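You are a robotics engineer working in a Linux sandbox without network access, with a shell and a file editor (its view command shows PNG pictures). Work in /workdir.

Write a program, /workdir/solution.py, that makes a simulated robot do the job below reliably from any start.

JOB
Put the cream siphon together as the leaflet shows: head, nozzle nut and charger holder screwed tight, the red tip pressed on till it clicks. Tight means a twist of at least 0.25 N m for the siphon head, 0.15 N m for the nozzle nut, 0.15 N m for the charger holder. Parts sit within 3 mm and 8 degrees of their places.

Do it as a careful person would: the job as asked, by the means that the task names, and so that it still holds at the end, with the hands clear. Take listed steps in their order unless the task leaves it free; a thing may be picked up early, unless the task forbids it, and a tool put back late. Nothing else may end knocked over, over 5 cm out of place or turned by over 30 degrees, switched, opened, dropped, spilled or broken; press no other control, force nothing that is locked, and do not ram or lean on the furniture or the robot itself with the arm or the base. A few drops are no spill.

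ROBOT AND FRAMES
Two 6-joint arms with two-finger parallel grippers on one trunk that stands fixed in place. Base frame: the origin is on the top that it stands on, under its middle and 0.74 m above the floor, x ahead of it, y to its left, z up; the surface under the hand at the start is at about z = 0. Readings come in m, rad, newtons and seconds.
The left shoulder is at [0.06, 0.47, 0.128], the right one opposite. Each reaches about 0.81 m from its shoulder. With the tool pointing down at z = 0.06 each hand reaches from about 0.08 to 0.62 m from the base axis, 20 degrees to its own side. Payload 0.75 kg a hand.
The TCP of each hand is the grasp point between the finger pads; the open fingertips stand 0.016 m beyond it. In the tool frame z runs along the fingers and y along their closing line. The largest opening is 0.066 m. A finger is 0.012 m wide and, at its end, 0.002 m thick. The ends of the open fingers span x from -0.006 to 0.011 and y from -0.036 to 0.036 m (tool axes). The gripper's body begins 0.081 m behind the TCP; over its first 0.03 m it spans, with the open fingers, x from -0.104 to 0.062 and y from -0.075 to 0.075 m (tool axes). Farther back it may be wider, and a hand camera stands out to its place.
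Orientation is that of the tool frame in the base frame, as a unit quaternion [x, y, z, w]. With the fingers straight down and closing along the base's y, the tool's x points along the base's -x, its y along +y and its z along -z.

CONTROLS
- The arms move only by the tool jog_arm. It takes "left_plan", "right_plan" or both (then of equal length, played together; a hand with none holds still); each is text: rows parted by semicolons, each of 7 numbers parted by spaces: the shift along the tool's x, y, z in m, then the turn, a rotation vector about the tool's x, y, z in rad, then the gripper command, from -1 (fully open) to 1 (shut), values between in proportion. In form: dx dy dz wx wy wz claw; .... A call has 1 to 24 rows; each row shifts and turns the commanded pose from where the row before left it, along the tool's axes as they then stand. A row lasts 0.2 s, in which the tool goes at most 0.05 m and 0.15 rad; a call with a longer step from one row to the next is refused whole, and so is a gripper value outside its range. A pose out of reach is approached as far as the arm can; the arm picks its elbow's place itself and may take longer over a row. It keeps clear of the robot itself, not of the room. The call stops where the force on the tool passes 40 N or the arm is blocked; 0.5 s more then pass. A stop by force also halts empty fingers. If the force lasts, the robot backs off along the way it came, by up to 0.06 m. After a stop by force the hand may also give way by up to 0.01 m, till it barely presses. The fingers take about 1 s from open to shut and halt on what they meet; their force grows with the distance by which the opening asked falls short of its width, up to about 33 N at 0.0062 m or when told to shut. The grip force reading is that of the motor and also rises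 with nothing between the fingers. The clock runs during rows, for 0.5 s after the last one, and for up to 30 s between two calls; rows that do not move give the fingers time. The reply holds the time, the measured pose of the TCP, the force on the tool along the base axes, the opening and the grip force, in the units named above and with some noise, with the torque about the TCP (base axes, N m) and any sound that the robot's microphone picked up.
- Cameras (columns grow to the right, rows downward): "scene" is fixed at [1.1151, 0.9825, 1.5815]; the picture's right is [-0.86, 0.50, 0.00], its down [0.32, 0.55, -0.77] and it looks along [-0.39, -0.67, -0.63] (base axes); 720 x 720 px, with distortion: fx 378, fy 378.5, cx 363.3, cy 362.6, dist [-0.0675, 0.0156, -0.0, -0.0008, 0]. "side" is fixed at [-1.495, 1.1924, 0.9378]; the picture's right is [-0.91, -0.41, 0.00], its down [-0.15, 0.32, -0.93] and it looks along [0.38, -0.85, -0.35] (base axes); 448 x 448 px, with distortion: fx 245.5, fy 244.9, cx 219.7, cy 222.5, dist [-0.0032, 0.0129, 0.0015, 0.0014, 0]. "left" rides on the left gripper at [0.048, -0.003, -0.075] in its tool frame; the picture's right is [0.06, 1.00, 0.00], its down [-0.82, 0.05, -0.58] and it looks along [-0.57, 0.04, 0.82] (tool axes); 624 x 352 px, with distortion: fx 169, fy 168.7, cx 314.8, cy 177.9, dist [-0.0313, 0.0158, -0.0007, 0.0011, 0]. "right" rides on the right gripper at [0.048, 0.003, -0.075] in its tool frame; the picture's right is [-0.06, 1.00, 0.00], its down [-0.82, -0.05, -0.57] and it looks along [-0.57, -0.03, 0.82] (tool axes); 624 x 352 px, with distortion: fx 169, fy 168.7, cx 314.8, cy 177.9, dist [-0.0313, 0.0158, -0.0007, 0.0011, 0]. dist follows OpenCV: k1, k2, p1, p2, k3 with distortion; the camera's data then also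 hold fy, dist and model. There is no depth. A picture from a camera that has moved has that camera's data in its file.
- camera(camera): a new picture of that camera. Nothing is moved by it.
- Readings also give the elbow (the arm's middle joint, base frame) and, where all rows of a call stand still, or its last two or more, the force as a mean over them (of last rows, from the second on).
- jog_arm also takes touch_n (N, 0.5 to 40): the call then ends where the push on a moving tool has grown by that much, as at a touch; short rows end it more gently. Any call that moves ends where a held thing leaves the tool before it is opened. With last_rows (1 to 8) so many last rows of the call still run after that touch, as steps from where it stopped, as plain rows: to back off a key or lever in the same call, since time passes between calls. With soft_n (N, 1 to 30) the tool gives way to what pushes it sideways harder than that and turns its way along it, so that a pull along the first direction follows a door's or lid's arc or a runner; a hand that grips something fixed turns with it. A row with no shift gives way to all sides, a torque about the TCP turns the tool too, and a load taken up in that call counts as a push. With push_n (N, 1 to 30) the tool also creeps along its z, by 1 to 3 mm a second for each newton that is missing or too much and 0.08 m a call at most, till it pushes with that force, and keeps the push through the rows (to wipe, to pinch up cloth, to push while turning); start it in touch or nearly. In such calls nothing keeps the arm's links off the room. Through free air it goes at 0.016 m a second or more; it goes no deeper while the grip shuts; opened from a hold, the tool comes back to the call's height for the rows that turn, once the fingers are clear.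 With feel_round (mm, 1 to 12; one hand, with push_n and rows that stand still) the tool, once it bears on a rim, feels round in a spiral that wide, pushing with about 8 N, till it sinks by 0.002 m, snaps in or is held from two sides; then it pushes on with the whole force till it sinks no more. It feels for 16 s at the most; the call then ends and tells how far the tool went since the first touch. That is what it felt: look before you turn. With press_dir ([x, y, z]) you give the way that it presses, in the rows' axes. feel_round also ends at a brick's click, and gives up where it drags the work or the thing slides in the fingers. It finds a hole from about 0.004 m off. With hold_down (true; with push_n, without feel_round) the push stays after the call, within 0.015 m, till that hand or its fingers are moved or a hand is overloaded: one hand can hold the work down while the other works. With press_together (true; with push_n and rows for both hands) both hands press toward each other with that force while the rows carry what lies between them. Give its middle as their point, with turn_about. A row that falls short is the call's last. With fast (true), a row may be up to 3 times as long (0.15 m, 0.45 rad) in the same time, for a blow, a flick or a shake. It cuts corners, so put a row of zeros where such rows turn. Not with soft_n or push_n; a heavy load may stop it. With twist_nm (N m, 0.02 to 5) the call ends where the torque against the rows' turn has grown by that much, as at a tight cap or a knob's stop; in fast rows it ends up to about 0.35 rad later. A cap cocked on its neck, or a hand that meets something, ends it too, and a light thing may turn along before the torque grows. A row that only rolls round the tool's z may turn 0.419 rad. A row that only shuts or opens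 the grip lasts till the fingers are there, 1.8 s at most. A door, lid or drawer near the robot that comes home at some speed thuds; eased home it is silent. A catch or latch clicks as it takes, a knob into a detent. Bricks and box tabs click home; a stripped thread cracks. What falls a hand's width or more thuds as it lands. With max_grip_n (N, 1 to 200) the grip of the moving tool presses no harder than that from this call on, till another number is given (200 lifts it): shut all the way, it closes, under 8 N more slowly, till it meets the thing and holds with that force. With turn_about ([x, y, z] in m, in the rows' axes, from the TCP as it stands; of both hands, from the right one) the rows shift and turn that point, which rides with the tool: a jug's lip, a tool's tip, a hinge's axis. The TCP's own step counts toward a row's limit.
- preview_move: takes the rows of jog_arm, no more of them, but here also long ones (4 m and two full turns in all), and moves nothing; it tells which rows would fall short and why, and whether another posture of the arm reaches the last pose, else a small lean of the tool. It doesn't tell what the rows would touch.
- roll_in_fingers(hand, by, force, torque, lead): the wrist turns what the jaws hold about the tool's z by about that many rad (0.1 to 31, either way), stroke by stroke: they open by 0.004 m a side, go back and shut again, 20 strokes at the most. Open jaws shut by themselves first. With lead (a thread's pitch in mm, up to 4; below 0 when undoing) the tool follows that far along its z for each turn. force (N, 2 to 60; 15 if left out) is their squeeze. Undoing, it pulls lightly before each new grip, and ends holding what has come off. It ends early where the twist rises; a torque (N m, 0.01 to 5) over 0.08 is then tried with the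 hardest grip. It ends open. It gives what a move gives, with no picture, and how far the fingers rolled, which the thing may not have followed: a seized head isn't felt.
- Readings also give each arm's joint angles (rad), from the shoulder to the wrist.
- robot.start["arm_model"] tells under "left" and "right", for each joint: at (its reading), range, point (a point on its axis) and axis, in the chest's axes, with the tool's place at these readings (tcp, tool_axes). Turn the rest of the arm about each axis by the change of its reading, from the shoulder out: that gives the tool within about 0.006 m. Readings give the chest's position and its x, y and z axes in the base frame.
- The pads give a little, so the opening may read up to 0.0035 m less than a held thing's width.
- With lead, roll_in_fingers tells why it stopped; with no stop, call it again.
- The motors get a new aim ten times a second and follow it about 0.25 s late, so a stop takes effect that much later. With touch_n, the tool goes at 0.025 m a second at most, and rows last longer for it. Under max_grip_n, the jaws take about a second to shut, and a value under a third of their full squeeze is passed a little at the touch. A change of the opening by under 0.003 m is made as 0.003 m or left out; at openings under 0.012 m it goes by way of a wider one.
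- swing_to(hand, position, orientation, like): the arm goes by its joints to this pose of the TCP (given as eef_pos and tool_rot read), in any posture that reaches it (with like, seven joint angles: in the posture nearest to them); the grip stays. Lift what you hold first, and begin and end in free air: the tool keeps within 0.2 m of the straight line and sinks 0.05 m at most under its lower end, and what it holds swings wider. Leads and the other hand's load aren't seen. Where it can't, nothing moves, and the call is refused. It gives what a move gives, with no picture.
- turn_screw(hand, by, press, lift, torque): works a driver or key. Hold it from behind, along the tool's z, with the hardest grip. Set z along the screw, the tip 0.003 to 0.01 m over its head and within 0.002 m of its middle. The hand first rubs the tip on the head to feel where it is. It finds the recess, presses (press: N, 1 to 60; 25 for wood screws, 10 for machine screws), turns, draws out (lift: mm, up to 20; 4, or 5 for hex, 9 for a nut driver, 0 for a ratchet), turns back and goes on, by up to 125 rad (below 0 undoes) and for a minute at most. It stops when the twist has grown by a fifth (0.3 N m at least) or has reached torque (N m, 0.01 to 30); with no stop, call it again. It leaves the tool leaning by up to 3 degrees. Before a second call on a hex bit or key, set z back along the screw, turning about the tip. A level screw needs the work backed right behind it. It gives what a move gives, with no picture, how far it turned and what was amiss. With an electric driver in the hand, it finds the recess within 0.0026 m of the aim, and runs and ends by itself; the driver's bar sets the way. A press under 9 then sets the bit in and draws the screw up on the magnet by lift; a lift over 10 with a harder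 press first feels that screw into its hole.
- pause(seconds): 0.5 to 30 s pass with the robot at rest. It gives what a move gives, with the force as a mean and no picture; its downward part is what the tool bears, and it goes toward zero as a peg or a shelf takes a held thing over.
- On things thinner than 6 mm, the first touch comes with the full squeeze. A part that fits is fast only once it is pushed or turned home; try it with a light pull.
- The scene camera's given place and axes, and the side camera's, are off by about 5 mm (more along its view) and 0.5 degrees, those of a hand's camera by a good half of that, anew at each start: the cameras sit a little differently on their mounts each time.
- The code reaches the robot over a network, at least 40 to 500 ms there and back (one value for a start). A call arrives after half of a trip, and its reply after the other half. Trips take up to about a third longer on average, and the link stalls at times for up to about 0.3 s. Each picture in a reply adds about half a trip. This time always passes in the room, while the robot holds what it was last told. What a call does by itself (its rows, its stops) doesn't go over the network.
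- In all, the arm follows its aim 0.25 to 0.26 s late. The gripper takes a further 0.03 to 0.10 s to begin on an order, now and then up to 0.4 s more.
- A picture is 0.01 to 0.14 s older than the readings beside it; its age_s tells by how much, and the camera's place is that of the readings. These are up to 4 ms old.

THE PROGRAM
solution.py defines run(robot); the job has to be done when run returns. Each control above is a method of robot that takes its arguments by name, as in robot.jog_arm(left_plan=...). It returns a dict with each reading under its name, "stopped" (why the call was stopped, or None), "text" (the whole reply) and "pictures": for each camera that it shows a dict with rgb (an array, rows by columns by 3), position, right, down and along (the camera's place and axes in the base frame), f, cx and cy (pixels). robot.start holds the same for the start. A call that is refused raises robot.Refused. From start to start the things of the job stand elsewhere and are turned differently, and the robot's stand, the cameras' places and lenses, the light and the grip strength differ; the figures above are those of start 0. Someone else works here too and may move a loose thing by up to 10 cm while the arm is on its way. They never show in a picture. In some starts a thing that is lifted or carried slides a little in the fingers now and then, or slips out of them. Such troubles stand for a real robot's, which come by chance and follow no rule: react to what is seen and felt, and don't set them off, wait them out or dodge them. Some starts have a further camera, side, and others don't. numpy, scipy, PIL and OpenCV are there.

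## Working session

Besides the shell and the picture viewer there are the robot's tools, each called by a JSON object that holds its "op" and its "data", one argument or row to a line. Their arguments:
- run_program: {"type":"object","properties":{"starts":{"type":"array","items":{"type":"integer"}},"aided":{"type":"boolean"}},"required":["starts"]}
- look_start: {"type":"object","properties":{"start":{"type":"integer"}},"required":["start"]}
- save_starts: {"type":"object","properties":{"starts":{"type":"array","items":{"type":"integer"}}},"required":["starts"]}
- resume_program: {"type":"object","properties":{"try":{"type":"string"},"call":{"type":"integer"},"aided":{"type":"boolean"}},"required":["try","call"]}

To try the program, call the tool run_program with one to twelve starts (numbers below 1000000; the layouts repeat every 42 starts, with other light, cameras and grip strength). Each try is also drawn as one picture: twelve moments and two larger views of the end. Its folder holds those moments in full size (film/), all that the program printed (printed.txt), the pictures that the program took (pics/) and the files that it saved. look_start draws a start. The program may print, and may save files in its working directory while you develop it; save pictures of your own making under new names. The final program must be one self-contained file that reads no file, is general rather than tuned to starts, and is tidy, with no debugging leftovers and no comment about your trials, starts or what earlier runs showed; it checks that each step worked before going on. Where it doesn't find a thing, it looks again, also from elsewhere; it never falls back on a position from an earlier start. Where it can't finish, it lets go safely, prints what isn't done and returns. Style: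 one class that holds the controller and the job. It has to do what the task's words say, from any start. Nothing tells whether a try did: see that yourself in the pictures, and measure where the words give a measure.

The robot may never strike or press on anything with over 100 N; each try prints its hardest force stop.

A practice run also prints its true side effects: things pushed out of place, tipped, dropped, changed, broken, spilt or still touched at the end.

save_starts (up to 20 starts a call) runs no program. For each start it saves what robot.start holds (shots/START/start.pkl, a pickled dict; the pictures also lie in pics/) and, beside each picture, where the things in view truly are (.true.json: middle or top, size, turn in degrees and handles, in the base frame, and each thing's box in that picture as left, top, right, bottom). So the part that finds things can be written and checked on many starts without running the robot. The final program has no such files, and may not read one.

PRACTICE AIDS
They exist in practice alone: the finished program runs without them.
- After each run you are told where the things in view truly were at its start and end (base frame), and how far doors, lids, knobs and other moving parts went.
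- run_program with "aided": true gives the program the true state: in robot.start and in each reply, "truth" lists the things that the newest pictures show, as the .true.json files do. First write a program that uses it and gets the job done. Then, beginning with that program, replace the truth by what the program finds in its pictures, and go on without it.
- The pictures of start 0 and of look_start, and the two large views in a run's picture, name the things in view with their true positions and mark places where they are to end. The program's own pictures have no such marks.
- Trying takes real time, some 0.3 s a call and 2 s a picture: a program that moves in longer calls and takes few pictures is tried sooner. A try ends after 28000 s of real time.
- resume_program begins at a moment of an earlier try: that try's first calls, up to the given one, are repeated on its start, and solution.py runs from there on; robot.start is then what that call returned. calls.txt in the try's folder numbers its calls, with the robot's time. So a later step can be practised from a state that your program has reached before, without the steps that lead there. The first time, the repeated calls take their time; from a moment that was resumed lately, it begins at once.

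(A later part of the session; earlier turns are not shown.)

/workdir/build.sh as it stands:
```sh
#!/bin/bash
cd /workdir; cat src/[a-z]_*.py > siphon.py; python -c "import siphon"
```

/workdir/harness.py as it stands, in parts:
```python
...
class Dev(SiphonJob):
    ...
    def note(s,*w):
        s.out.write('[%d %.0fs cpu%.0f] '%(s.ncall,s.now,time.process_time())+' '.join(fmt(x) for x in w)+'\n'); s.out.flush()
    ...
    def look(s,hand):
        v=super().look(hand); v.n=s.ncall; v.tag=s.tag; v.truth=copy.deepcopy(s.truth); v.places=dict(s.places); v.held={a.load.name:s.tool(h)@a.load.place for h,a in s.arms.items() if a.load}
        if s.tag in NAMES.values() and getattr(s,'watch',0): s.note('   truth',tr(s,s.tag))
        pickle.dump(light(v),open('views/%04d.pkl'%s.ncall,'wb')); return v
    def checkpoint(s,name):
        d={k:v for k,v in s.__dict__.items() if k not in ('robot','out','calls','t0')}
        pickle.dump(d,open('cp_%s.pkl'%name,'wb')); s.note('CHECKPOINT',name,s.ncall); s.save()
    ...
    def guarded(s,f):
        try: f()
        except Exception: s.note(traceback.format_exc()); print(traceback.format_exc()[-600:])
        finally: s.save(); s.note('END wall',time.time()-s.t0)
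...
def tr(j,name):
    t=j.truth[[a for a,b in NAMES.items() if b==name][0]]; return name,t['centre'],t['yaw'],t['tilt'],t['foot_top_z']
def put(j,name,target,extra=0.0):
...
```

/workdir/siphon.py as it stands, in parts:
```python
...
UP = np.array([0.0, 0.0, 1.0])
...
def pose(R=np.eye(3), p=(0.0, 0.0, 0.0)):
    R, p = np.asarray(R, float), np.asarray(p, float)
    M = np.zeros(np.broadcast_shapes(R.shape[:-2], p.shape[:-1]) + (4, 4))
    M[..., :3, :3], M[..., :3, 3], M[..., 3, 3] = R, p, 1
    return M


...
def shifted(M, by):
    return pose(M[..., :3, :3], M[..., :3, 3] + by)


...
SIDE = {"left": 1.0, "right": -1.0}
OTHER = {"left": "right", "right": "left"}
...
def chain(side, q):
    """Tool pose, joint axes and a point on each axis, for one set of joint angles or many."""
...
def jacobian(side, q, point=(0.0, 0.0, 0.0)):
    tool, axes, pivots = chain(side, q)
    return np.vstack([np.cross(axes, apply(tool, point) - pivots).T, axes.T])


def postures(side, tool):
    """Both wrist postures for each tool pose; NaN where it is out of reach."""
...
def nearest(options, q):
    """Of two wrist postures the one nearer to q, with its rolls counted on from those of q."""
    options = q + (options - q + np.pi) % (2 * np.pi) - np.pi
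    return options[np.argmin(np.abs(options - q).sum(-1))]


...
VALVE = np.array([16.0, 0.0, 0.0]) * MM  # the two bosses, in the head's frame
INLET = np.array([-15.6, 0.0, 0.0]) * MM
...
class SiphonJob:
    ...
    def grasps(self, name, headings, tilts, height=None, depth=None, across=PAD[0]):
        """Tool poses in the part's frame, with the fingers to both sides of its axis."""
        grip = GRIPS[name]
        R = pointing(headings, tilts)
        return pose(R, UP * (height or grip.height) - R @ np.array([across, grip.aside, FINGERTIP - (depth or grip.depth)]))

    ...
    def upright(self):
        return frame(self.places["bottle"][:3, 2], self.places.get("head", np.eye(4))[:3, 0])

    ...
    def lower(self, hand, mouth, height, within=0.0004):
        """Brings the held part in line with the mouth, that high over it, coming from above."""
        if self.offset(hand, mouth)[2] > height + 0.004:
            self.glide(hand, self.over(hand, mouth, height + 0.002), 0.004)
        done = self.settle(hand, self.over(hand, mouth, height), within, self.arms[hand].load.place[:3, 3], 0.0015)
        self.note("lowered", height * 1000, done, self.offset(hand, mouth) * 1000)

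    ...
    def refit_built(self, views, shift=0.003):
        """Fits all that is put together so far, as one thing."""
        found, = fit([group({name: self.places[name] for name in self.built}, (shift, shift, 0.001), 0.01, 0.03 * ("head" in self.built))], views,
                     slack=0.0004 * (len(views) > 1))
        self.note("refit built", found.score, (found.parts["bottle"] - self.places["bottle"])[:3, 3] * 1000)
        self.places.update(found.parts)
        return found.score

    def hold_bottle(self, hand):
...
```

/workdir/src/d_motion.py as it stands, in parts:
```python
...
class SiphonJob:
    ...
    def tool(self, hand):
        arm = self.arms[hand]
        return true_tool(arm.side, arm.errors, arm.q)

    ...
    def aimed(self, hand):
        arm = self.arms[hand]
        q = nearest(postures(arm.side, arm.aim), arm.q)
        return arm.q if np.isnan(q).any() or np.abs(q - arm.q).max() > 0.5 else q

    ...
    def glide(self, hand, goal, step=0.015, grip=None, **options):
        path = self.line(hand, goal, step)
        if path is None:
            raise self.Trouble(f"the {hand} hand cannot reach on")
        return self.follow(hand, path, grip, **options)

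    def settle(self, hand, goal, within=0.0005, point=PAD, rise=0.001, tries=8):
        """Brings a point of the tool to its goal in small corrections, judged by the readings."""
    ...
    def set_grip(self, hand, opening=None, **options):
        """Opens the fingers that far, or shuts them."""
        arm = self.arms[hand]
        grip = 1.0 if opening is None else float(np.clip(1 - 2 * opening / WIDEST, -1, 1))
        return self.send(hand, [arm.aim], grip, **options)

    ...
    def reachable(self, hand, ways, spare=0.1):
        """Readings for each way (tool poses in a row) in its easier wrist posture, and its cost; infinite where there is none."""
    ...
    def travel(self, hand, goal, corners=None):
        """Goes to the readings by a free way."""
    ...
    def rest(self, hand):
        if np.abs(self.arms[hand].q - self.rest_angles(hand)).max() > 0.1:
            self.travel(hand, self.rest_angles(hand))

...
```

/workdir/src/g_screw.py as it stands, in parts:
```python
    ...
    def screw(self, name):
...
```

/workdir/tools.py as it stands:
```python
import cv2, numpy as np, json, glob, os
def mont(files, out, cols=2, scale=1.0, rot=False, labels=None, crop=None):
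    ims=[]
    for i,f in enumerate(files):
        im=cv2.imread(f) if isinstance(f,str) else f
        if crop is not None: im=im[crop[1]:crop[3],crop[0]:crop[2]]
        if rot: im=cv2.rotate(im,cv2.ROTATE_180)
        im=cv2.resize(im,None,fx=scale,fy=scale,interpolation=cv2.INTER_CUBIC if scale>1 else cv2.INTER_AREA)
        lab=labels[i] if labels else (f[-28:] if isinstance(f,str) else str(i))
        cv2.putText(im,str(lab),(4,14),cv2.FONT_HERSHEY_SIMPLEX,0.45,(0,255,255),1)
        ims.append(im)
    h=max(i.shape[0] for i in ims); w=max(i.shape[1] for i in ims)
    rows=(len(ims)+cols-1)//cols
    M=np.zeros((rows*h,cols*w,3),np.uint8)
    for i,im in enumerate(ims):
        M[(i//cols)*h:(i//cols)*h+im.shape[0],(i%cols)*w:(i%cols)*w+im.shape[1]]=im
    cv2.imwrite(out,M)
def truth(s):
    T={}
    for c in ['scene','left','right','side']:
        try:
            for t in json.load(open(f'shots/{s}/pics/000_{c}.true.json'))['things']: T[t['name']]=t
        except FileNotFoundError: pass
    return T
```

```bash
cd /workdir && cat src/g_screw.py src/z_end.py harness.py solution.py; cat runs/008_start0/solution.py
```

```text
    # ------------------------------------------------------------ screwing and pressing

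    def refit_built(self, views, shift=0.003):
        """Fits all that is put together so far, as one thing."""
        found, = fit([group({name: self.places[name] for name in self.built}, (shift, shift, 0.001), 0.01, 0.03 * ("head" in self.built))], views,
                     slack=0.0004 * (len(views) > 1))
        self.note("refit built", found.score, (found.parts["bottle"] - self.places["bottle"])[:3, 3] * 1000)
        self.places.update(found.parts)
        return found.score

    def hold_bottle(self, hand):
        grasps, q, cost = self.holds(hand, pose(p=self.places["bottle"][:3, 3]))
        if np.isinf(cost.min()):
            raise self.Trouble("the bottle cannot be held where it stands")
        self.note("hold", cost.min(), cost.argmin() // 48, q[cost.argmin(), 0].round(2))
        self.set_grip(hand, WIDEST, max_grip_n=200)
        self.travel(hand, q[cost.argmin(), 0])
        for back in (0.035, 0.0):
            self.refit_built([self.look(hand)])
            goal = self.regrasp("bottle", grasps[cost.argmin()], self.tool(hand)) @ pose(p=(0, 0, -back))
            self.glide(hand, goal, 0.006)
            self.settle(hand, goal, 0.001, rise=0.003)
        self.set_grip(hand)
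        self.note("holds", self.arms[hand].opening)

    def from_above(self, hand, name, roll, height, depth):
        """The tool's pose on the part's axis, with the last joint about at this roll."""
        place = self.places[name]
        tools = pose(self.upright(), place[:3, 3]) @ self.grasps(name, np.linspace(-np.pi, np.pi, 120, endpoint=False), 0.0, height, depth, 0.0)
        rolls = -SIDE[hand] * self.angles(hand, tools)[:, 0, 5]
        cost = np.abs(rolls - roll) + 9 * (np.abs(rolls) > 2.85)
        if name == "head":
            cost += 9 * (np.abs(tools[:, :3, 0] @ place[:3, 0]) < 0.8)
        return tools[np.nan_to_num(cost, nan=np.inf).argmin()]

    def rolled(self, hand):
        return -SIDE[hand] * self.arms[hand].q[5]

    def roll(self, hand, angle, step, **options):
        """Turns the last joint alone."""
        arm = self.arms[hand]
        count = int(np.ceil(abs(angle) / step))
        return self.send(hand, list(arm.aim @ pose(turn(2, angle * np.arange(1, count + 1) / count))), **options)

    def reach_round(self, hand, name, roll, height, depth, heights):
        """Lowers the open hand on the part's axis by these heights, looking anew before each."""
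        for up in heights:
            self.refit_built([self.look(hand)])
            goal = shifted(self.from_above(hand, name, roll, height, depth), up * UP)
            self.glide(hand, goal, 0.007)
            self.settle(hand, goal, 0.002 if up else 0.0008, UP * (FINGERTIP - depth), 0.004 if up else 0.0015)

    def withdraw(self, hand, opening, back):
        self.set_grip(hand, opening, max_grip_n=200)
        goal = self.tool(hand) @ pose(p=(0, 0, -back))
        self.glide(hand, goal, 0.007)
        self.settle(hand, goal, 0.005, rise=0.006)
        self.arms[hand].strained = True

    def tighten(self, hand, twist):
        """Turns on in small steps till the twist stays that high; not if the wrist runs out of turn or the part runs free."""
        free = 0
        while self.rolled(hand) < 2.85 and free < 5:
            reply = self.roll(hand, 0.04, 0.02)
            felt = reply[hand + "_moment"][2]
            self.note("   tighten", self.rolled(hand), -SIDE[hand] * self.aimed(hand)[5] - self.rolled(hand), felt, reply[OTHER[hand] + "_moment"][2])
            if felt > twist:
                return True
            free += felt < 0.35 * twist
        return False

    def screw(self, name):
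        hand, thread = self.turner, THREADS[name]
        arm, opening = self.arms[hand], GRIPS[name].width + 0.012
        self.rest(hand)
        self.hold_bottle(OTHER[hand])
        self.set_grip(hand, opening, max_grip_n=200)
        self.travel(hand, self.angles(hand, shifted(self.from_above(hand, name, -2.6, thread.height, thread.depth), 0.04 * UP))[0])
        for stroke in range(10):
            self.reach_round(hand, name, self.rolled(hand), thread.height, thread.depth, (0.02, 0) if thread.lift or not stroke else (0,))
            self.set_grip(hand, max_grip_n=12)
            start = self.rolled(hand)
            self.glide(hand, shifted(self.tool(hand), -0.002 * UP))
            reply = self.roll(hand, 2.55 - start, 0.25, twist_nm=0.1)
            self.note("stroke", arm.opening, start, self.rolled(hand), reply[hand + "_moment"], reply[OTHER[hand] + "_moment"])
            tight = False
            if reply["stopped"]:
                self.set_grip(hand, max_grip_n=200)
                tight = self.tighten(hand, thread.tight + 0.2)
            angle = self.rolled(hand) - start
            self.places[name] = self.places[name] @ pose(turn(2, -angle), -UP * thread.pitch * angle / (2 * np.pi))
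            if tight:
                break
            if thread.lift:
                self.withdraw(hand, opening, thread.lift)
            else:
                self.set_grip(hand, opening, max_grip_n=200)
            back = self.angles(hand, self.from_above(hand, name, -2.6, thread.height, thread.depth))[0, 5]
            self.roll(hand, -SIDE[hand] * back - self.rolled(hand), 0.41)
        self.withdraw(hand, opening, 0.045)
        self.withdraw(OTHER[hand], WIDEST, 0.06)

    def note(self, *words):
        pass


def run(robot):
    SiphonJob(robot).run()
"""development harness: logging, checkpoints, truth"""
import os; os.environ.setdefault('OMP_NUM_THREADS','1'); os.environ.setdefault('OPENBLAS_NUM_THREADS','1')
import pickle, time, traceback, copy
from siphon import *
import siphon
cv2.setNumThreads(1)
np.set_printoptions(precision=4,suppress=True,linewidth=200)
NAMES={'siphon bottle':'bottle','head gasket':'gasket','valve piston':'piston','gas charger':'charger','siphon head':'head','nozzle nut':'nut','charger holder':'holder','tulip tip':'tip'}
def fmt(w):
    if isinstance(w,(float,np.floating)): return '%.4g'%w
    return str(w)
def light(view):
    return Record(**{k:v for k,v in vars(view).items() if k not in ('smooth','tints','edges')})
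def load_view(path):
    v=pickle.load(open(path,'rb')); return revive(v)
def revive(v):
    if hasattr(siphon,'develop'): siphon.develop(v)
    else: v.smooth=cv2.GaussianBlur(255*(np.float32(v.rgb)/255)**0.75,(0,0),0.6)
    return v
def truth_place(t):
    """rough pose from the practice truth"""
    n=NAMES[t['name']]; c=np.array(t['centre']); tilt=np.radians(t['tilt']); yaw=np.radians(t['yaw'])
    if t['tilt']<45:
        R=turn(2,yaw+np.pi)
        if n=='head': c=c-R[:,0]*0.010
    else: R=frame([np.cos(yaw),np.sin(yaw),0],UP)
    return pose(R,c-R[:,2]*HEIGHT[n]/2-[0.002,0,0])
class Dev(SiphonJob):
    def __init__(s,robot,resume=None):
        if resume:
            s.__dict__.update(pickle.load(open(resume,'rb'))); s.robot=robot
            for a in s.arms.values(): a.strained=True
        else:
            s.ncall=0; s.truth={t['name']:t for t in robot.start.get('truth',[])}; s.tag=''; s.now=0
            super().__init__(robot)
        s.out=open('log.txt','w'); s.calls=[]; s.t0=time.time(); os.makedirs('views',exist_ok=True)
    def note(s,*w):
        s.out.write('[%d %.0fs cpu%.0f] '%(s.ncall,s.now,time.process_time())+' '.join(fmt(x) for x in w)+'\n'); s.out.flush()
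    def call(s,name,**k):
        aims={h:a.aim.copy() for h,a in s.arms.items()}
        s.ncall+=1
        r=super().call(name,**k)
        s.now=r.get('time',s.now); s.reply=r if name!='camera' else getattr(s,'reply',None)
        for t in r.get('truth',[]) or []: s.truth[t['name']]=t
        s.calls.append((s.ncall,name,k,{a:b for a,b in r.items() if a!='pictures'},aims,{h:(a.q.copy(),a.play.copy()) for h,a in s.arms.items()}))
        if r.get('stopped'): s.note('STOPPED',name,r['stopped'][:250])
        for line in r.get('text','').split('\n'):
            if any(w in line.lower() for w in ('sound','click','heard','thud','crack')): s.note('SOUND',line)
        return r
    def look(s,hand):
        v=super().look(hand); v.n=s.ncall; v.tag=s.tag; v.truth=copy.deepcopy(s.truth); v.places=dict(s.places); v.held={a.load.name:s.tool(h)@a.load.place for h,a in s.arms.items() if a.load}
        if s.tag in NAMES.values() and getattr(s,'watch',0): s.note('   truth',tr(s,s.tag))
        pickle.dump(light(v),open('views/%04d.pkl'%s.ncall,'wb')); return v
    def checkpoint(s,name):
        d={k:v for k,v in s.__dict__.items() if k not in ('robot','out','calls','t0')}
        pickle.dump(d,open('cp_%s.pkl'%name,'wb')); s.note('CHECKPOINT',name,s.ncall); s.save()
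    def save(s): pickle.dump(s.calls,open('calls.pkl','wb'))
    def guarded(s,f):
        try: f()
        except Exception: s.note(traceback.format_exc()); print(traceback.format_exc()[-600:])
        finally: s.save(); s.note('END wall',time.time()-s.t0)
def board_from_truth(j):
    t=j.truth['siphon parts board']; j.board=pose(turn(2,np.radians(t['yaw'])),[t['centre'][0]-0.002,t['centre'][1],0])
def fit_from_truth(j,name,U):
    tn=[a for a,b in NAMES.items() if b==name][0]; t=U[-1].truth[tn]; P=truth_place(t); c=middle_of(name,P)
    if name=='head': P=shifted(P,[0,0,t['foot_top_z'][0]-P[2,3]])
    lying=abs(P[2,2])<0.5; best=None
    for a in (np.arange(16)*np.pi/8 if lying else [0]):
        if lying: R=frame([np.cos(a),np.sin(a),0],UP); P=pose(R,c-R[:,2]*HEIGHT[name]/2)
        P=shifted(P,search({name:P},U,{},0.014)[0])
        g,=fit([group({name:P},0.004,0.05,0.2 if lying or name=='head' else 0)],U,slack=0.0004)
        if best is None or g.score>best.score: best=g
    return best,c
def tr(j,name):
    t=j.truth[[a for a,b in NAMES.items() if b==name][0]]; return name,t['centre'],t['yaw'],t['tilt'],t['foot_top_z']
def put(j,name,target,extra=0.0):
    j.tag=name; depth=SEATS[name][2]; j.rest('left'); j.rest('right'); j.locate(name); j.checkpoint(name+'_seen')
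    hand=j.take(name,j.seat(name),depth); j.look(hand); j.checkpoint(name+'_up'); assert j.arms[hand].opening>0.003
    j.bring(hand,j.seat(name),depth); own=j.look(hand); m=j.seat(name)
    marks=np.vstack([apply(m,np.outer([-0.015,0],UP)),(j.tool(hand)@j.arms[hand].load.place)[:3,3]-0.002*UP])
    v=j.look_at(OTHER[hand],marks,0.11,(0.15,0.6),[own.camera[:3,3]],skip=j.built); j.note('eye',v.camera[:3,3]-m[:3,3])
    for h in (0.010,0.003,0.002):
        j.sight(hand,[j.look(hand),j.look(OTHER[hand])],target); j.note('offset',j.offset(hand,j.seat(name))*1000)
        j.lower(hand,j.seat(name),h,0.002 if h>0.005 else 0.0005)
    j.checkpoint(name+'_over')
    j.note('sunk',j.sink(hand,j.seat(name),depth+extra)); j.look(hand); j.look(OTHER[hand]); j.checkpoint(name+'_in')
    j.let_go(hand); j.look(hand); j.look(OTHER[hand]); j.built.append(name)
    j.note([tr(j,n) for n in j.built]); j.checkpoint(name)
def screw_test(j,name,height,depth,opening,twist,lift,strokes=6,force=200,chunk=1.2,step=0.1,gripped=False):
    hand=j.turner; arm=j.arms[hand]; j.tag='screw'
    if not gripped: j.set_grip(hand,opening,max_grip_n=200)
    for stroke in range(strokes):
      if not (gripped and stroke==0):
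        goal=j.from_above(hand,name,-2.3,height,depth)
        j.travel(hand,j.angles(hand,shifted(goal,lift*UP))[0])
        v=j.look(hand); j.refit(name,[v],0.002,0.005,slack=0); goal=j.from_above(hand,name,j.rolled(hand),height,depth)
        j.glide(hand,shifted(goal,lift/2*UP),0.006); j.settle(hand,shifted(goal,lift/2*UP),0.001,rise=0.003)
        j.glide(hand,goal,0.006); j.settle(hand,goal,0.001,rise=0.002); j.set_grip(hand,max_grip_n=force); j.note('grip',arm.opening,j.rolled(hand))
      if 1:
        inhand=invert(j.tool(hand))@j.places[name]; j.checkpoint(name+'grip%d'%stroke)
        j.glide(hand,shifted(j.tool(hand),-0.002*UP))
        for _ in range(8):
            if j.rolled(hand)>2.3: break
            r=j.roll(hand,min(chunk,2.4-j.rolled(hand)),step,twist_nm=twist); j.look(hand)
            j.note('roll',j.rolled(hand),'z',j.tool(hand)[2,3]*1000,r[hand+'_moment'],r[hand+'_ft_force'],r[OTHER[hand]+'_moment'][2],tr(j,name)[1:],tr(j,'bottle')[2])
            if r['stopped']: j.places[name]=j.tool(hand)@inhand; j.checkpoint(name+'tight'); return
        j.places[name]=j.tool(hand)@inhand
        j.set_grip(hand,opening); goal=shifted(j.tool(hand),lift*UP); j.glide(hand,goal,0.006); j.settle(hand,goal,0.005,rise=0.008); arm.strained=True

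def release(j,lift=0.045):
    hand=j.turner; arm=j.arms[hand]
    j.set_grip(hand,min(WIDEST,arm.opening+0.012)); goal=shifted(j.tool(hand),lift*UP); j.glide(hand,goal,0.006); j.settle(hand,goal,0.005,rise=0.008); arm.strained=True
    hand=OTHER[hand]; arm=j.arms[hand]
    j.set_grip(hand,WIDEST); goal=j.tool(hand)@pose(p=(0,0,-0.06)); j.glide(hand,goal,0.006); j.settle(hand,goal,0.005,rise=0.008); arm.strained=True
    j.refit_built([j.look(h) for h in j.arms]); j.note([tr(j,n) for n in j.built])
def roll_test(j,name,height,depth,lead,torque,lift=0.04,times=3,by=8):
    hand=j.turner; arm=j.arms[hand]; j.tag='roll'; j.rest(hand); j.hold_bottle(OTHER[hand])
    j.set_grip(hand,GRIPS[name].width+0.01,max_grip_n=200)
    goal=j.from_above(hand,name,0.0,height,depth); j.travel(hand,j.angles(hand,shifted(goal,lift*UP))[0])
    for up in (lift/2,0):
        j.refit_built([j.look(hand)]); goal=shifted(j.from_above(hand,name,j.rolled(hand),height,depth),up*UP)
        j.glide(hand,goal,0.006); j.settle(hand,goal,0.0007,point=np.zeros(3),rise=0.0015)
    j.look(hand); j.checkpoint(name+'_around')
    for _ in range(times):
        r=j.call('roll_in_fingers',hand=hand,by=by,force=15,torque=torque,lead=lead); arm.aim=chain(arm.side,arm.q)[0]; arm.strained=True
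        j.look(hand); j.note(r['text'][:700]); j.note(j.rolled(hand),j.tool(hand)[:3,3]*1000,tr(j,name),tr(j,'head'),tr(j,'bottle'))
        if r['stopped']: break
    j.checkpoint(name+'_rolled')
import sys; sys.path.insert(0,'/workdir')
from harness import *
def run(robot):
    j=Dev(robot,'/workdir/runs/018_start0/cp_nut.pkl')
    def job():
        j.places['nut']=j.places['head']@pose(p=VALVE+0.04*UP); j.watch=1
        j.rest('right'); j.screw('nut'); j.look('left'); j.watch=0; j.checkpoint('nut_tight')
        put(j,'charger',['head','nut'],0.004)
        put(j,'holder',['head','charger','nut'],0.008)
    j.guarded(job)
import sys; sys.path.insert(0,'/workdir')
from harness import *
def run(robot):
    j=Dev(robot,'/workdir/runs/007_start0/cp_recal.pkl')
    def job():
        j.tag='bottle'; spot,j.turner=j.work_spot(); m=pose(p=spot)
        hand=j.take('bottle',m,0); j.note('lifted',j.tool(hand)[:3,3]); j.look(hand)
        j.bring(hand,m,0); j.lower(hand,m,0.006,0.002)
        for k in range(3):
            j.glide(hand,shifted(j.tool(hand),-0.008*UP),0.003); j.note('down',j.offset(hand,m)*1000,j.reply[hand+'_ft_force'])
        j.let_go(hand); j.refit('bottle',[j.look(hand)]); j.checkpoint('bottle')
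        name='gasket'; j.tag=name
        hand=j.take(name,j.seat(name),SEATS[name][2]); j.look(hand); j.checkpoint('gasket_up')
        j.bring(hand,j.seat(name),SEATS[name][2]); own=j.look(hand); m=j.seat(name)
        marks=apply(m,np.outer([-0.01,0,0.02,0.04],UP))
        v=j.look_at(OTHER[hand],marks,0.11,(0.15,0.6),[own.camera[:3,3]],skip=j.built); j.note('eye',v.camera[:3,3]-m[:3,3])
        for h in (0.012,0.004,0.002):
            j.sight(hand,[j.look(hand),j.look(OTHER[hand])],['bottle']); j.note('offset',j.offset(hand,j.seat(name))*1000)
            j.lower(hand,j.seat(name),h)
        j.checkpoint('gasket_over')
        for k in range(4):
            j.glide(hand,j.over(hand,j.seat(name),j.offset(hand,j.seat(name))[2]-0.004),0.002); j.note('down',j.offset(hand,j.seat(name))*1000,j.reply[hand+'_ft_force'])
            j.look(hand); j.look(OTHER[hand])
        j.let_go(hand); j.look(hand); j.look(OTHER[hand]); j.built.append(name); j.checkpoint('gasket')
    j.guarded(job)
```

```bash
cd /workdir && cat > t22.py <<'E'
from harness import *
import glob
X={'left':[], 'right':[]}
for run in ('015','016','018','019'):
    calls=pickle.load(open(f'runs/{run}_start0/calls.pkl','rb'))
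    for a,b in zip(calls,calls[1:]):
        n,name,k,r,_,_=a; aims=b[4]
        if name!='jog_arm' or r.get('stopped'): continue
        for h in X:
            if h+'_plan' in k:
                q=np.delete(r[h+'_joint angles'],2); side=SIDE[h]
                qc=nearest(postures(side,aims[h]),q)
                tau=jacobian(side,q).T@np.r_[r[h+'_ft_force'],r[h+'_moment']]
                if np.abs(qc-q).max()<0.2: X[h].append(np.r_[qc-q,tau])
for h in X:
    A=np.array(X[h]); print(h,len(A))
    for i in range(6):
        x,y=A[:,i],A[:,6+i]
        m=np.ones(len(x),bool)
        for _ in range(6):
            p=np.polyfit(x[m],y[m],1); res=y-np.polyval(p,x); m=np.abs(res)<2.5*1.48*np.median(np.abs(res[m]))+1e-3
        print(i,p,'x std',x[m].std().round(4),'y std',y[m].std().round(3),'res',res[m].std().round(3),m.mean().round(2))
E
python t22.py; grep -n "stroke\|tighten" runs/019_start0/log.txt | head -60
```

```text
left 140
0 [-50.1048  -0.0382] x std 0.0029 y std 0.285 res 0.244 0.99
1 [-7.2448 -0.1682] x std 0.0153 y std 0.841 res 0.834 0.95
2 [-190.3775   -0.9953] x std 0.0075 y std 1.747 res 1.016 1.0
3 [-28.7849  -0.0023] x std 0.0031 y std 0.175 res 0.151 0.98
4 [40.0405 -0.4493] x std 0.0043 y std 0.708 res 0.686 0.9
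5 [-6.6204  0.0047] x std 0.0151 y std 0.105 res 0.032 0.94
right 170
0 [-30.4728   0.0049] x std 0.0029 y std 0.355 res 0.343 0.94
1 [-44.5155  -1.0018] x std 0.0156 y std 1.149 res 0.916 0.98
2 [-150.1864   -1.0206] x std 0.0083 y std 1.506 res 0.85 0.97
3 [3.207  0.0316] x std 0.0075 y std 0.134 res 0.132 0.95
4 [-31.8909  -0.4363] x std 0.0048 y std 0.28 res 0.23 0.59
5 [ 0.0798 -0.0016] x std 0.0074 y std 0.03 res 0.03 0.96
21:[492 920s cpu1] stroke 0.022 -2.581 2.541 [-0.22, -0.1, 0.03] [-0.04, 0.02, -0.06]
25:[499 935s cpu1] stroke 0.0213 -2.588 2.539 [0.17, 0.02, 0.07] [-0.05, -0.04, -0.05]
32:[509 954s cpu1] stroke 0.022 -2.58 2.536 [0.1, -0.02, 0.01] [-0.07, 0.01, -0.08]
39:[518 971s cpu1] stroke 0.0217 -2.573 1.396 [-0.21, -0.19, -0.06] [0.1, -0.03, 0.07]
40:[520 974s cpu1]    tighten 1.41 0.026 0.13 -0.06
41:[521 975s cpu1]    tighten 1.449 0.027 0.11 -0.11
42:[522 976s cpu1]    tighten 1.487 0.029 0.14 -0.09
43:[523 978s cpu1]    tighten 1.529 0.027 0.16 -0.1
44:[524 979s cpu1]    tighten 1.566 0.03 0.12 -0.1
45:[525 980s cpu1]    tighten 1.607 0.029 0.16 -0.11
46:[526 981s cpu1]    tighten 1.648 0.028 0.17 -0.13
47:[527 983s cpu1]    tighten 1.686 0.03 0.19 -0.11
48:[528 984s cpu1]    tighten 1.724 0.032 0.16 -0.13
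49:[529 985s cpu1]    tighten 1.765 0.031 0.2 -0.12
50:[530 987s cpu1]    tighten 1.805 0.031 0.17 -0.15
51:[531 988s cpu1]    tighten 1.843 0.033 0.2 -0.15
52:[532 989s cpu1]    tighten 1.881 0.035 0.26 -0.23
53:[533 990s cpu1]    tighten 1.92 0.036 0.29 -0.24
54:[534 992s cpu1]    tighten 1.965 0.031 0.24 -0.18
55:[535 993s cpu1]    tighten 1.998 0.038 0.24 -0.22
56:[536 994s cpu1]    tighten 2.039 0.037 0.27 -0.29
57:[537 996s cpu1]    tighten 2.079 0.037 0.29 -0.22
58:[538 997s cpu1]    tighten 2.121 0.035 0.29 -0.2
59:[539 998s cpu1]    tighten 2.157 0.039 0.26 -0.24
60:[540 999s cpu1]    tighten 2.201 0.035 0.28 -0.24
61:[541 1001s cpu1]    tighten 2.238 0.038 0.26 -0.25
62:[542 1002s cpu1]    tighten 2.278 0.038 0.29 -0.28
63:[543 1003s cpu1]    tighten 2.316 0.04 0.28 -0.28
64:[544 1004s cpu1]    tighten 2.356 0.04 0.31 -0.3
65:[545 1006s cpu1]    tighten 2.396 0.04 0.3 -0.27
66:[546 1007s cpu1]    tighten 2.436 0.04 0.32 -0.27
67:[547 1008s cpu1]    tighten 2.473 0.043 0.34 -0.3
68:[548 1010s cpu1]    tighten 2.513 0.043 0.38 -0.29
```

```bash
cd /workdir && sed -i 's/reply = self.roll(hand, 0.04, 0.02)/reply = self.roll(hand, 0.1, 0.04)/' src/g_screw.py && ./build.sh && cat > solution.py <<'E'
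import sys; sys.path.insert(0,'/workdir')
from harness import *
def run(robot):
    j=Dev(robot,'/workdir/runs/019_start0/cp_holder.pkl')
    def job():
        j.places['holder']=j.places['head']@pose(p=INLET+0.0385*UP); j.watch=1
        j.rest('right'); j.screw('holder'); j.look('left'); j.watch=0; j.checkpoint('holder_tight')
        j.note([tr(j,n) for n in j.built])
        put(j,'tip',['nut','head','holder'],0.004)
    j.guarded(job)
E
```

```text
(no output)
```

{"op": "resume_program", "data": {
  "try": "019_start0",
  "call": 695,
  "aided": true
}}

```text
start 0: the program ran to its end; ended at 1496 s after 127 calls; force stops 0; side effects: none; picture: runs/020_start0/film.png
truly, at the start (base frame, m): siphon bottle middle [0.345, 0.006, 0.08], turned 127.0 degrees; head gasket middle [0.459, 0.153, 0.016], turned -120.0 degrees; valve piston middle [0.177, 0.066, 0.013], turned 128.0 degrees; gas charger middle [0.367, -0.209, 0.042], turned -59.0 degrees; siphon head middle [0.236, 0.008, 0.033], turned -165.0 degrees; nozzle nut middle [0.22, -0.08, 0.022], turned -169.0 degrees; charger holder middle [0.347, -0.087, 0.024], turned -78.0 degrees; tulip tip middle [0.17, -0.073, 0.019], turned -107.0 degrees; siphon parts board middle [0.302, -0.035, 0.014], turned -106.0 degrees; siphon leaflet middle [0.597, -0.032, 0.133], turned -100.0 degrees
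truly, at the end (base frame, m): siphon bottle middle [0.312, 0.139, 0.08], turned 125.0 degrees; siphon head middle [0.321, 0.135, 0.161], turned 152.0 degrees; nozzle nut middle [0.326, 0.132, 0.192], turned -84.0 degrees; charger holder middle [0.297, 0.147, 0.207], turned -126.0 degrees; tulip tip middle [0.326, 0.132, 0.226], turned -80.0 degrees; siphon parts board middle [0.303, -0.035, 0.014], turned -106.0 degrees; siphon leaflet middle [0.597, -0.032, 0.133], turned -100.0 degrees; green staff t-shirt middle [0.458, 0.451, 0.04], its own corners (two of the hem, then the upper outer ends) [[0.504, 0.334, 0.002], [0.343, 0.486, 0.002], [0.345, 0.468, 0.019], [0.51, 0.444, 0.001]], the middle of its top edge [0.395, 0.518, 0.011], 14% lying open
```

```bash
cd /workdir && grep -v "settle" runs/020_start0/log.txt | cut -c1-230; cat t21.py; cat show.py | head -60
```

```text
[699 1275s cpu1] hold 0.8342 2 [ 1.18  0.54  1.94  0.07 -0.89  0.04]
[702 1282s cpu1]    truth ('holder', [0.297, 0.146, 0.213], -124.0, 0, [0.177, 0.25])
[702 1282s cpu1] refit built 0.5888 [ 3.2432 -2.0429  0.8057]
[705 1286s cpu1]    truth ('holder', [0.297, 0.146, 0.213], -124.0, 0, [0.177, 0.25])
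[705 1286s cpu1] refit built 0.6319 [3.0411 3.2559 1.5227]
[708 1292s cpu1] holds 0.0588
[711 1298s cpu1]    truth ('holder', [0.298, 0.147, 0.213], -124.0, 0, [0.177, 0.25])
[711 1298s cpu1] refit built 0.6219 [-0.7328  2.4266 -1.046 ]
[713 1300s cpu1]    truth ('holder', [0.298, 0.147, 0.213], -124.0, 0, [0.177, 0.25])
[713 1300s cpu1] refit built 0.6029 [-0.2825  0.0234 -0.5104]
[718 1313s cpu1] stroke 0.0252 -2.601 2.536 [0.0, 0.04, 0.06] [0.2, -0.06, -0.02]
[721 1317s cpu1]    truth ('holder', [0.297, 0.147, 0.212], -58.0, 0, [0.175, 0.248])
[721 1317s cpu1] refit built 0.6139 [-0.0409  0.3082 -0.3631]
[725 1328s cpu1] stroke 0.0252 -2.604 2.534 [-0.08, 0.06, 0.05] [-0.03, 0.13, -0.1]
[728 1333s cpu1]    truth ('holder', [0.297, 0.147, 0.211], 13.0, 0, [0.174, 0.247])
[728 1333s cpu1] refit built 0.6524 [-3.1552 -1.8461  0.6878]
[736 1348s cpu1] stroke 0.0259 -2.602 2.539 [0.13, 0.11, 0.04] [-0.06, 0.07, -0.05]
[739 1353s cpu1]    truth ('holder', [0.297, 0.147, 0.209], 81.0, 0, [0.173, 0.246])
[739 1353s cpu2] refit built 0.6362 [0.3796 0.4114 0.21  ]
[743 1363s cpu2] stroke 0.0262 -2.613 2.538 [0.21, 0.1, 0.03] [-0.01, 0.09, -0.07]
[746 1369s cpu2]    truth ('holder', [0.298, 0.147, 0.208], 147.0, 0, [0.172, 0.245])
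[746 1369s cpu2] refit built 0.6188 [-0.1707  0.4121  0.2576]
[750 1379s cpu2] STOPPED jog_arm stopped in row 21 (left hand): the torque grew by the amount asked; the commanded pose is now the measured one
[750 1379s cpu2] stroke 0.0255 -2.602 2.332 [-0.05, 0.06, -0.11] [0.18, -0.15, 0.13]
[752 1381s cpu2]    tighten 2.398 0.034 0.23 -0.29
[753 1383s cpu2]    tighten 2.494 0.038 0.31 -0.33
[754 1384s cpu2]    tighten 2.59 0.042 0.32 -0.35
[755 1386s cpu2]    tighten 2.684 0.048 0.5 -0.49
[760 1393s cpu2]    truth ('holder', [0.298, 0.147, 0.207], -126.0, 0, [0.171, 0.244])
[760 1393s cpu2] CHECKPOINT holder_tight 760
[760 1393s cpu2] [('bottle', [0.312, 0.139, 0.08], 125.0, 0, [0.01, 0.15]), ('gasket', [0.312, 0.139, 0.148], -5.0, 0, [0.142, 0.153]), ('head', [0.321, 0.135, 0.161], 152.0, 0, [0.138, 0.184]), ('piston', [0.327, 0.133, 0.181], -
[771 1426s cpu2]    match tip [ 0.1657 -0.0733  0.    ] [(0.75, 0.1), (0.45, 0.0), (0.43, 0.2), (0.45, 0.0)]
[771 1426s cpu2] CHECKPOINT tip_seen 771
[771 1426s cpu2] grasp tip right cost 2.432 tilt 1.75 [1.29 0.08 2.05 0.06 0.74 0.04]
[774 1432s cpu2] refit tip 0.7882 [-0.0599  0.2691  0.2777]
[780 1439s cpu2] refit tip 0.7944 [-0.1935  0.2697 -0.01  ]
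[784 1446s cpu2] width 0.015
[786 1448s cpu2] CHECKPOINT tip_up 786
[786 1448s cpu2] bring 1.867 [ 0.85  0.8   1.04 -1.2  -1.26  1.27]
[791 1461s cpu3] eye [0.0549 0.12   0.0256]
[793 1461s cpu3] sight 0.6633 [-0.8599  1.2711  0.8755] 0.6229 [ 1.0262 -1.9985 -1.211 ]
[793 1461s cpu3] offset [-2.4058  2.7691 26.9405]
[795 1466s cpu3] lowered 10 True [ 0.8748 -1.0046 11.1107]
[797 1466s cpu3] sight 0.6858 [ 0.7771 -0.7719 -0.6001] 0.5795 [ 0.8029 -0.9865 -0.3139]
[797 1466s cpu3] offset [ 0.487  -1.0796 10.6239]
[806 1478s cpu3] lowered 3 False [ 0.0338 -0.169   1.3926]
[808 1478s cpu3] sight 0.6392 [ 0.0892 -1.263  -0.4949] 0.5674 [ 0.05   -0.4041 -0.5958]
[808 1478s cpu3] offset [ 0.4896 -0.9764  1.1892]
[812 1485s cpu3] lowered 2 True [0.3364 0.3482 1.6728]
[812 1485s cpu3] CHECKPOINT tip_over 812
[813 1486s cpu3]    sink [-0.0952 -0.5695 -0.4987] 0 [-1.1, -2.2, 1.6]
[814 1488s cpu3]    sink [-0.0634 -0.5107 -0.5463] 2.929 [-6.2, -8.5, 1.6]
[815 1489s cpu3]    sink [ 0.0415 -0.1758 -0.6234] 5.813 [-2.4, -4.7, 2.0]
[816 1490s cpu3] sunk 0.0006234
[818 1490s cpu3] CHECKPOINT tip_in 818
[822 1495s cpu3] [('bottle', [0.312, 0.139, 0.08], 125.0, 0, [0.01, 0.15]), ('gasket', [0.312, 0.139, 0.148], -5.0, 0, [0.142, 0.153]), ('head', [0.321, 0.135, 0.161], 152.0, 0, [0.138, 0.184]), ('piston', [0.327, 0.133, 0.181], -
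[822 1495s cpu3] CHECKPOINT tip 822
[822 1495s cpu3] END wall 452.3
"""t21.py run n1 n2 ... : close views round the head"""
from show import *
import sys
ims=[]
for n in sys.argv[3:]:
    v=load_view('%s/views/%04d.pkl'%(sys.argv[1],int(n))); P={k:p for k,p in v.places.items() if p[2,3]>0.1 or k=='bottle'}; P.update(getattr(v,'held',{}))
    ims.append(draw(v,P,centre=apply(v.places['bottle'],[0,0,float(sys.argv[2])]),half=0.055,size=380,text='%d %s'%(v.n,v.hand)))
mont(ims,'v/a.png',cols=5,labels=['']*99)
from harness import *
import glob
from tools import mont
def loadjob(run,cp):
    j=Dev.__new__(Dev); j.__dict__.update(pickle.load(open(f'{run}/cp_{cp}.pkl','rb'))); j.note=lambda *w:print(*[fmt(x) for x in w]); return j
def views_of(run,j=None,tag=None):
    V=[pickle.load(open(f,'rb')) for f in sorted(glob.glob(run+'/views/*.pkl'))]
    V=[revive(v) for v in V if tag is None or v.tag==tag]
    if j: [j.place_view(v) for v in V]
    return V
def draw(v,parts,screens={},size=300,pad=1.6,centre=None,half=None,text=''):
    cols=visible_outline(v,parts,screens,1.5); uv=project(v.lens,v.camera,cols[0])
    if centre is not None:
        c=project(v.lens,v.camera,np.array(centre)); h=half/length(centre-v.camera[:3,3])*169
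    elif len(uv)<3: return np.zeros((size,size,3),np.uint8)
    else: c=(uv.min(0)+uv.max(0))/2; h=max(np.ptp(uv,axis=0).max()*pad/2,15)
    k=size/2/h; at=centre if centre is not None else cols[0].mean(0)
    up=project(v.lens,v.camera,at+UP*0.001)-project(v.lens,v.camera,at); a=np.arctan2(up[0],-up[1]); R=np.array([[np.cos(a),np.sin(a)],[-np.sin(a),np.cos(a)]])*k
    im=cv2.warpAffine(v.rgb[...,::-1].copy(),np.c_[R,size/2-R@c],(size,size),flags=cv2.INTER_CUBIC); im=np.clip(255*(im/255.)**0.75,0,255).astype(np.uint8)
    for u,f in zip(uv,cols[4]): cv2.circle(im,tuple(np.round((size/2+R@(u-c))*8).astype(int)),5,(0,255,0) if f else (255,255,0),-1,cv2.LINE_AA,3)
    cv2.putText(im,text,(3,size-5),0,0.4,(255,255,255),1)
    return im
def cal(n):
    j=loadjob('cal',n); return j,views_of(j.run_dir,j,'survey')
```

```bash
cd /workdir && ls runs/020_start0/views | tr '\n' ' '; python t21.py runs/020_start0 0.2 792 793 807 808 817 818 821 822 && tail -3 runs/020_start0/log.txt | head -1
```

```text
0702.pkl 0705.pkl 0711.pkl 0713.pkl 0721.pkl 0728.pkl 0739.pkl 0746.pkl 0760.pkl 0768.pkl 0771.pkl 0774.pkl 0780.pkl 0786.pkl 0789.pkl 0791.pkl 0792.pkl 0793.pkl 0796.pkl 0797.pkl 0807.pkl 0808.pkl 0817.pkl 0818.pkl 0821.pkl 0822.pkl [822 1495s cpu3] [('bottle', [0.312, 0.139, 0.08], 125.0, 0, [0.01, 0.15]), ('gasket', [0.312, 0.139, 0.148], -5.0, 0, [0.142, 0.153]), ('head', [0.321, 0.135, 0.161], 152.0, 0, [0.138, 0.184]), ('piston', [0.327, 0.133, 0.181], -176.0, 0, [0.168, 0.194]), ('nut', [0.326, 0.132, 0.192], -84.0, 0, [0.175, 0.209]), ('charger', [0.298, 0.147, 0.202], 46.0, 0, [0.17, 0.234]), ('holder', [0.297, 0.147, 0.207], -126.0, 0, [0.171, 0.244]), ('tip', [0.326, 0.132, 0.226], -80.0, 2, [0.206, 0.245])]
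```

View /workdir/v/a.png

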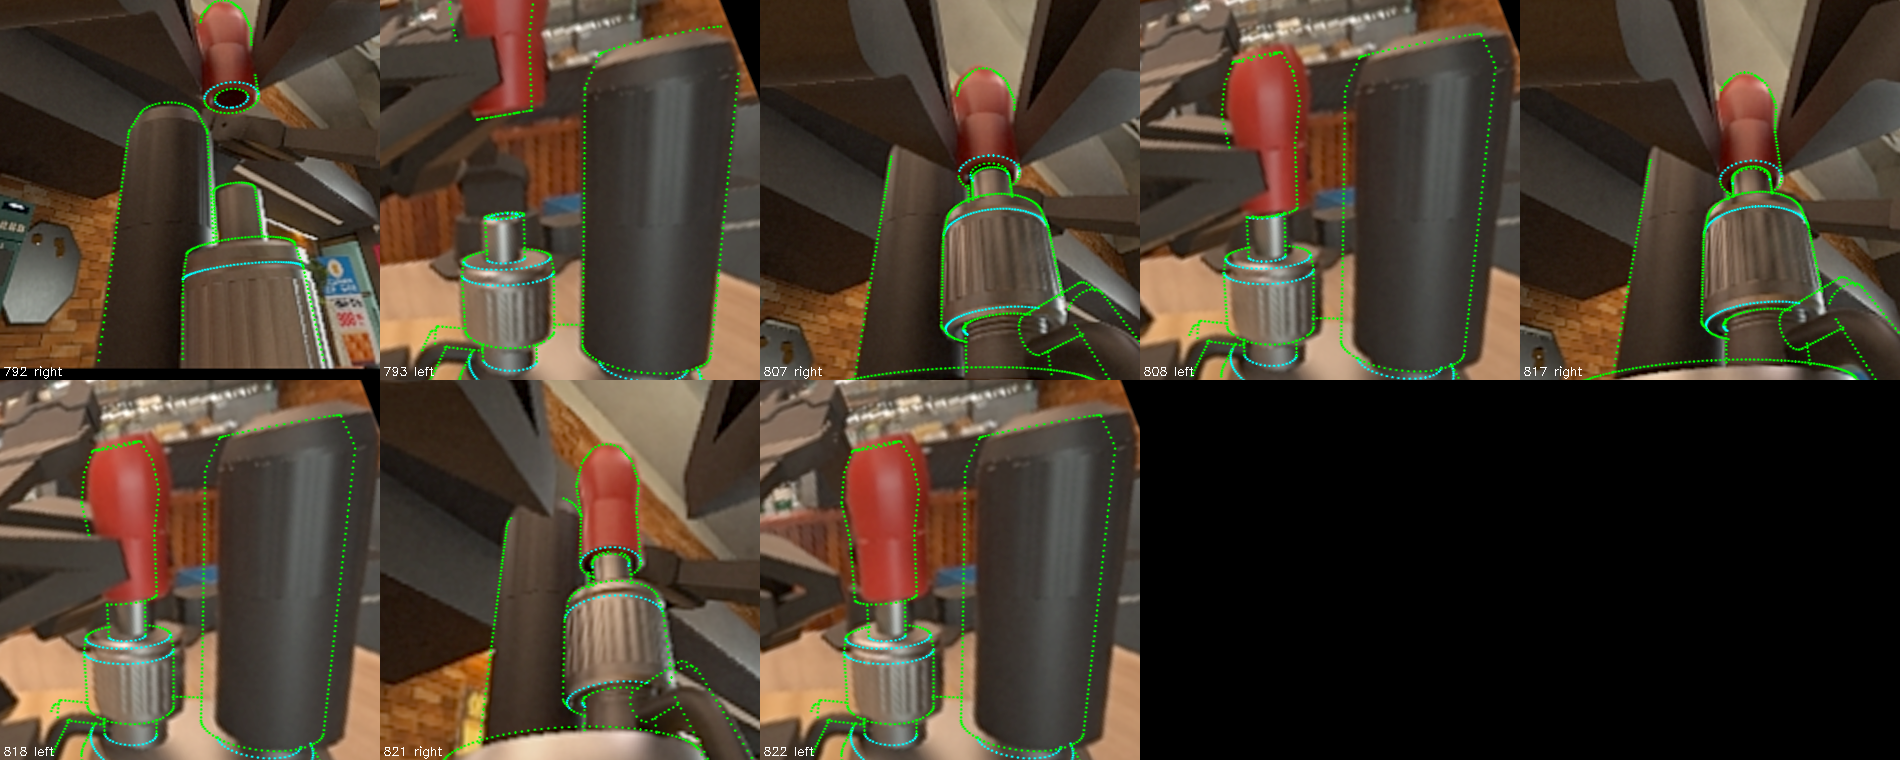

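View /workdir/runs/020_start0/film.png

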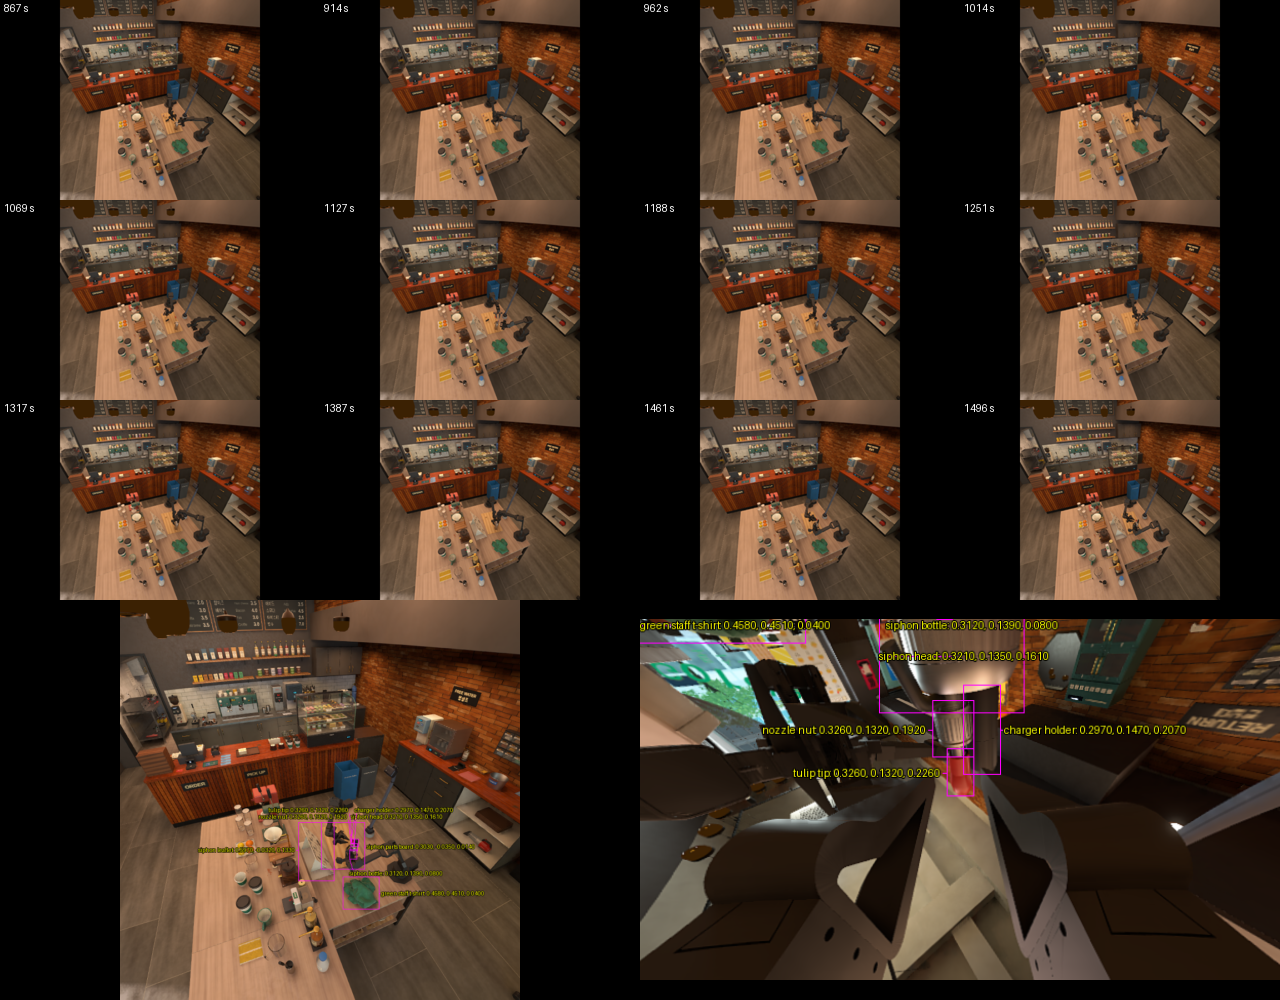

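```bash
cd /workdir && cat > solution.py <<'E'
import sys; sys.path.insert(0,'/workdir')
from harness import *
def run(robot):
    j=Dev(robot,'/workdir/runs/020_start0/cp_tip.pkl')
    def job():
        j.watch=1; j.tag='tip'
        j.places['holder']=j.places['head']@pose(p=INLET+0.033*UP); j.places['nut']=j.places['head']@pose(p=VALVE+0.037*UP)
        j.places['tip']=j.places['nut']@pose(p=0.031*UP)
        j.rest('right'); j.rest('left'); hand=j.turner; arm=j.arms[hand]
        j.hold_bottle(OTHER[hand]); j.set_grip(hand,0.03,max_grip_n=200)
        def goal():
            return pose(j.upright(),j.places['tip'][:3,3])@j.grasps('tip',np.array([np.pi]),0.0,0.026,0.007,0.002)[0]
        j.note('x axis',goal()[:3,0]@j.places['head'][:3,0])
        q,c=j.reachable(hand,np.array([[shifted(goal(),0.04*UP),goal()]])); j.note(q,c)
        j.travel(hand,q[0,0])
        for up in (0.02,0):
            j.refit_built([j.look(hand)]); g=shifted(goal(),up*UP); j.glide(hand,g,0.007); j.settle(hand,g,0.002 if up else 0.0006,rise=0.002)
        j.look(hand); j.set_grip(hand,max_grip_n=200); j.note('grip',arm.opening); j.look(hand); j.checkpoint('tipgrip')
        start=j.tool(hand); lead=np.zeros(3)
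        for k in range(14):
            now=j.tool(hand); g=pose(start[:3,:3],[*start[:2,3],now[2,3]-0.003])
            r=j.glide(hand,g,0.002); j.look(hand)
            tau=jacobian(arm.side,arm.q).T@np.r_[r[hand+'_ft_force'],r[hand+'_moment']]
            j.note('press',(j.tool(hand)[:3,3]-start[:3,3])*1000,'lead',(arm.aim[:3,3]-chain(arm.side,arm.q)[0][:3,3])*1000,r[hand+'_ft_force'],r[OTHER[hand]+'_ft_force'],arm.opening)
            j.note('     dq',j.aimed(hand)-arm.q,'tau',tau.round(2))
            if 'click' in r['text'].lower(): j.note(r['text']); break
            if r['stopped'] or r[hand+'_ft_force'][2]>32: break
        j.checkpoint('pressed')
    j.guarded(job)
E
```

```text
(no output)
```

{"op": "resume_program", "data": {
  "try": "020_start0",
  "call": 822,
  "aided": true
}}

```text
start 0: the program ran to its end; ended at 1570 s after 53 calls; force stops 0; side effects: cream bottle is still touched; cream tip is still touched; picture: runs/021_start0/film.png
truly, at the start (base frame, m): siphon bottle middle [0.345, 0.006, 0.08], turned 127.0 degrees; head gasket middle [0.459, 0.153, 0.016], turned -120.0 degrees; valve piston middle [0.177, 0.066, 0.013], turned 128.0 degrees; gas charger middle [0.367, -0.209, 0.042], turned -59.0 degrees; siphon head middle [0.236, 0.008, 0.033], turned -165.0 degrees; nozzle nut middle [0.22, -0.08, 0.022], turned -169.0 degrees; charger holder middle [0.347, -0.087, 0.024], turned -78.0 degrees; tulip tip middle [0.17, -0.073, 0.019], turned -107.0 degrees; siphon parts board middle [0.302, -0.035, 0.014], turned -106.0 degrees; siphon leaflet middle [0.597, -0.032, 0.133], turned -100.0 degrees
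truly, at the end (base frame, m): siphon bottle middle [0.312, 0.14, 0.08], turned 125.0 degrees; siphon head middle [0.321, 0.135, 0.161], turned 152.0 degrees; nozzle nut middle [0.326, 0.132, 0.192], turned -84.0 degrees; charger holder middle [0.298, 0.147, 0.207], turned -126.0 degrees; tulip tip middle [0.326, 0.132, 0.216], turned -79.0 degrees; siphon parts board middle [0.303, -0.035, 0.014], turned -106.0 degrees; siphon leaflet middle [0.597, -0.032, 0.133], turned -100.0 degrees; green staff t-shirt middle [0.458, 0.451, 0.04], its own corners (two of the hem, then the upper outer ends) [[0.504, 0.334, 0.002], [0.343, 0.486, 0.002], [0.345, 0.468, 0.019], [0.51, 0.444, 0.001]], the middle of its top edge [0.395, 0.518, 0.011], 14% lying open
```

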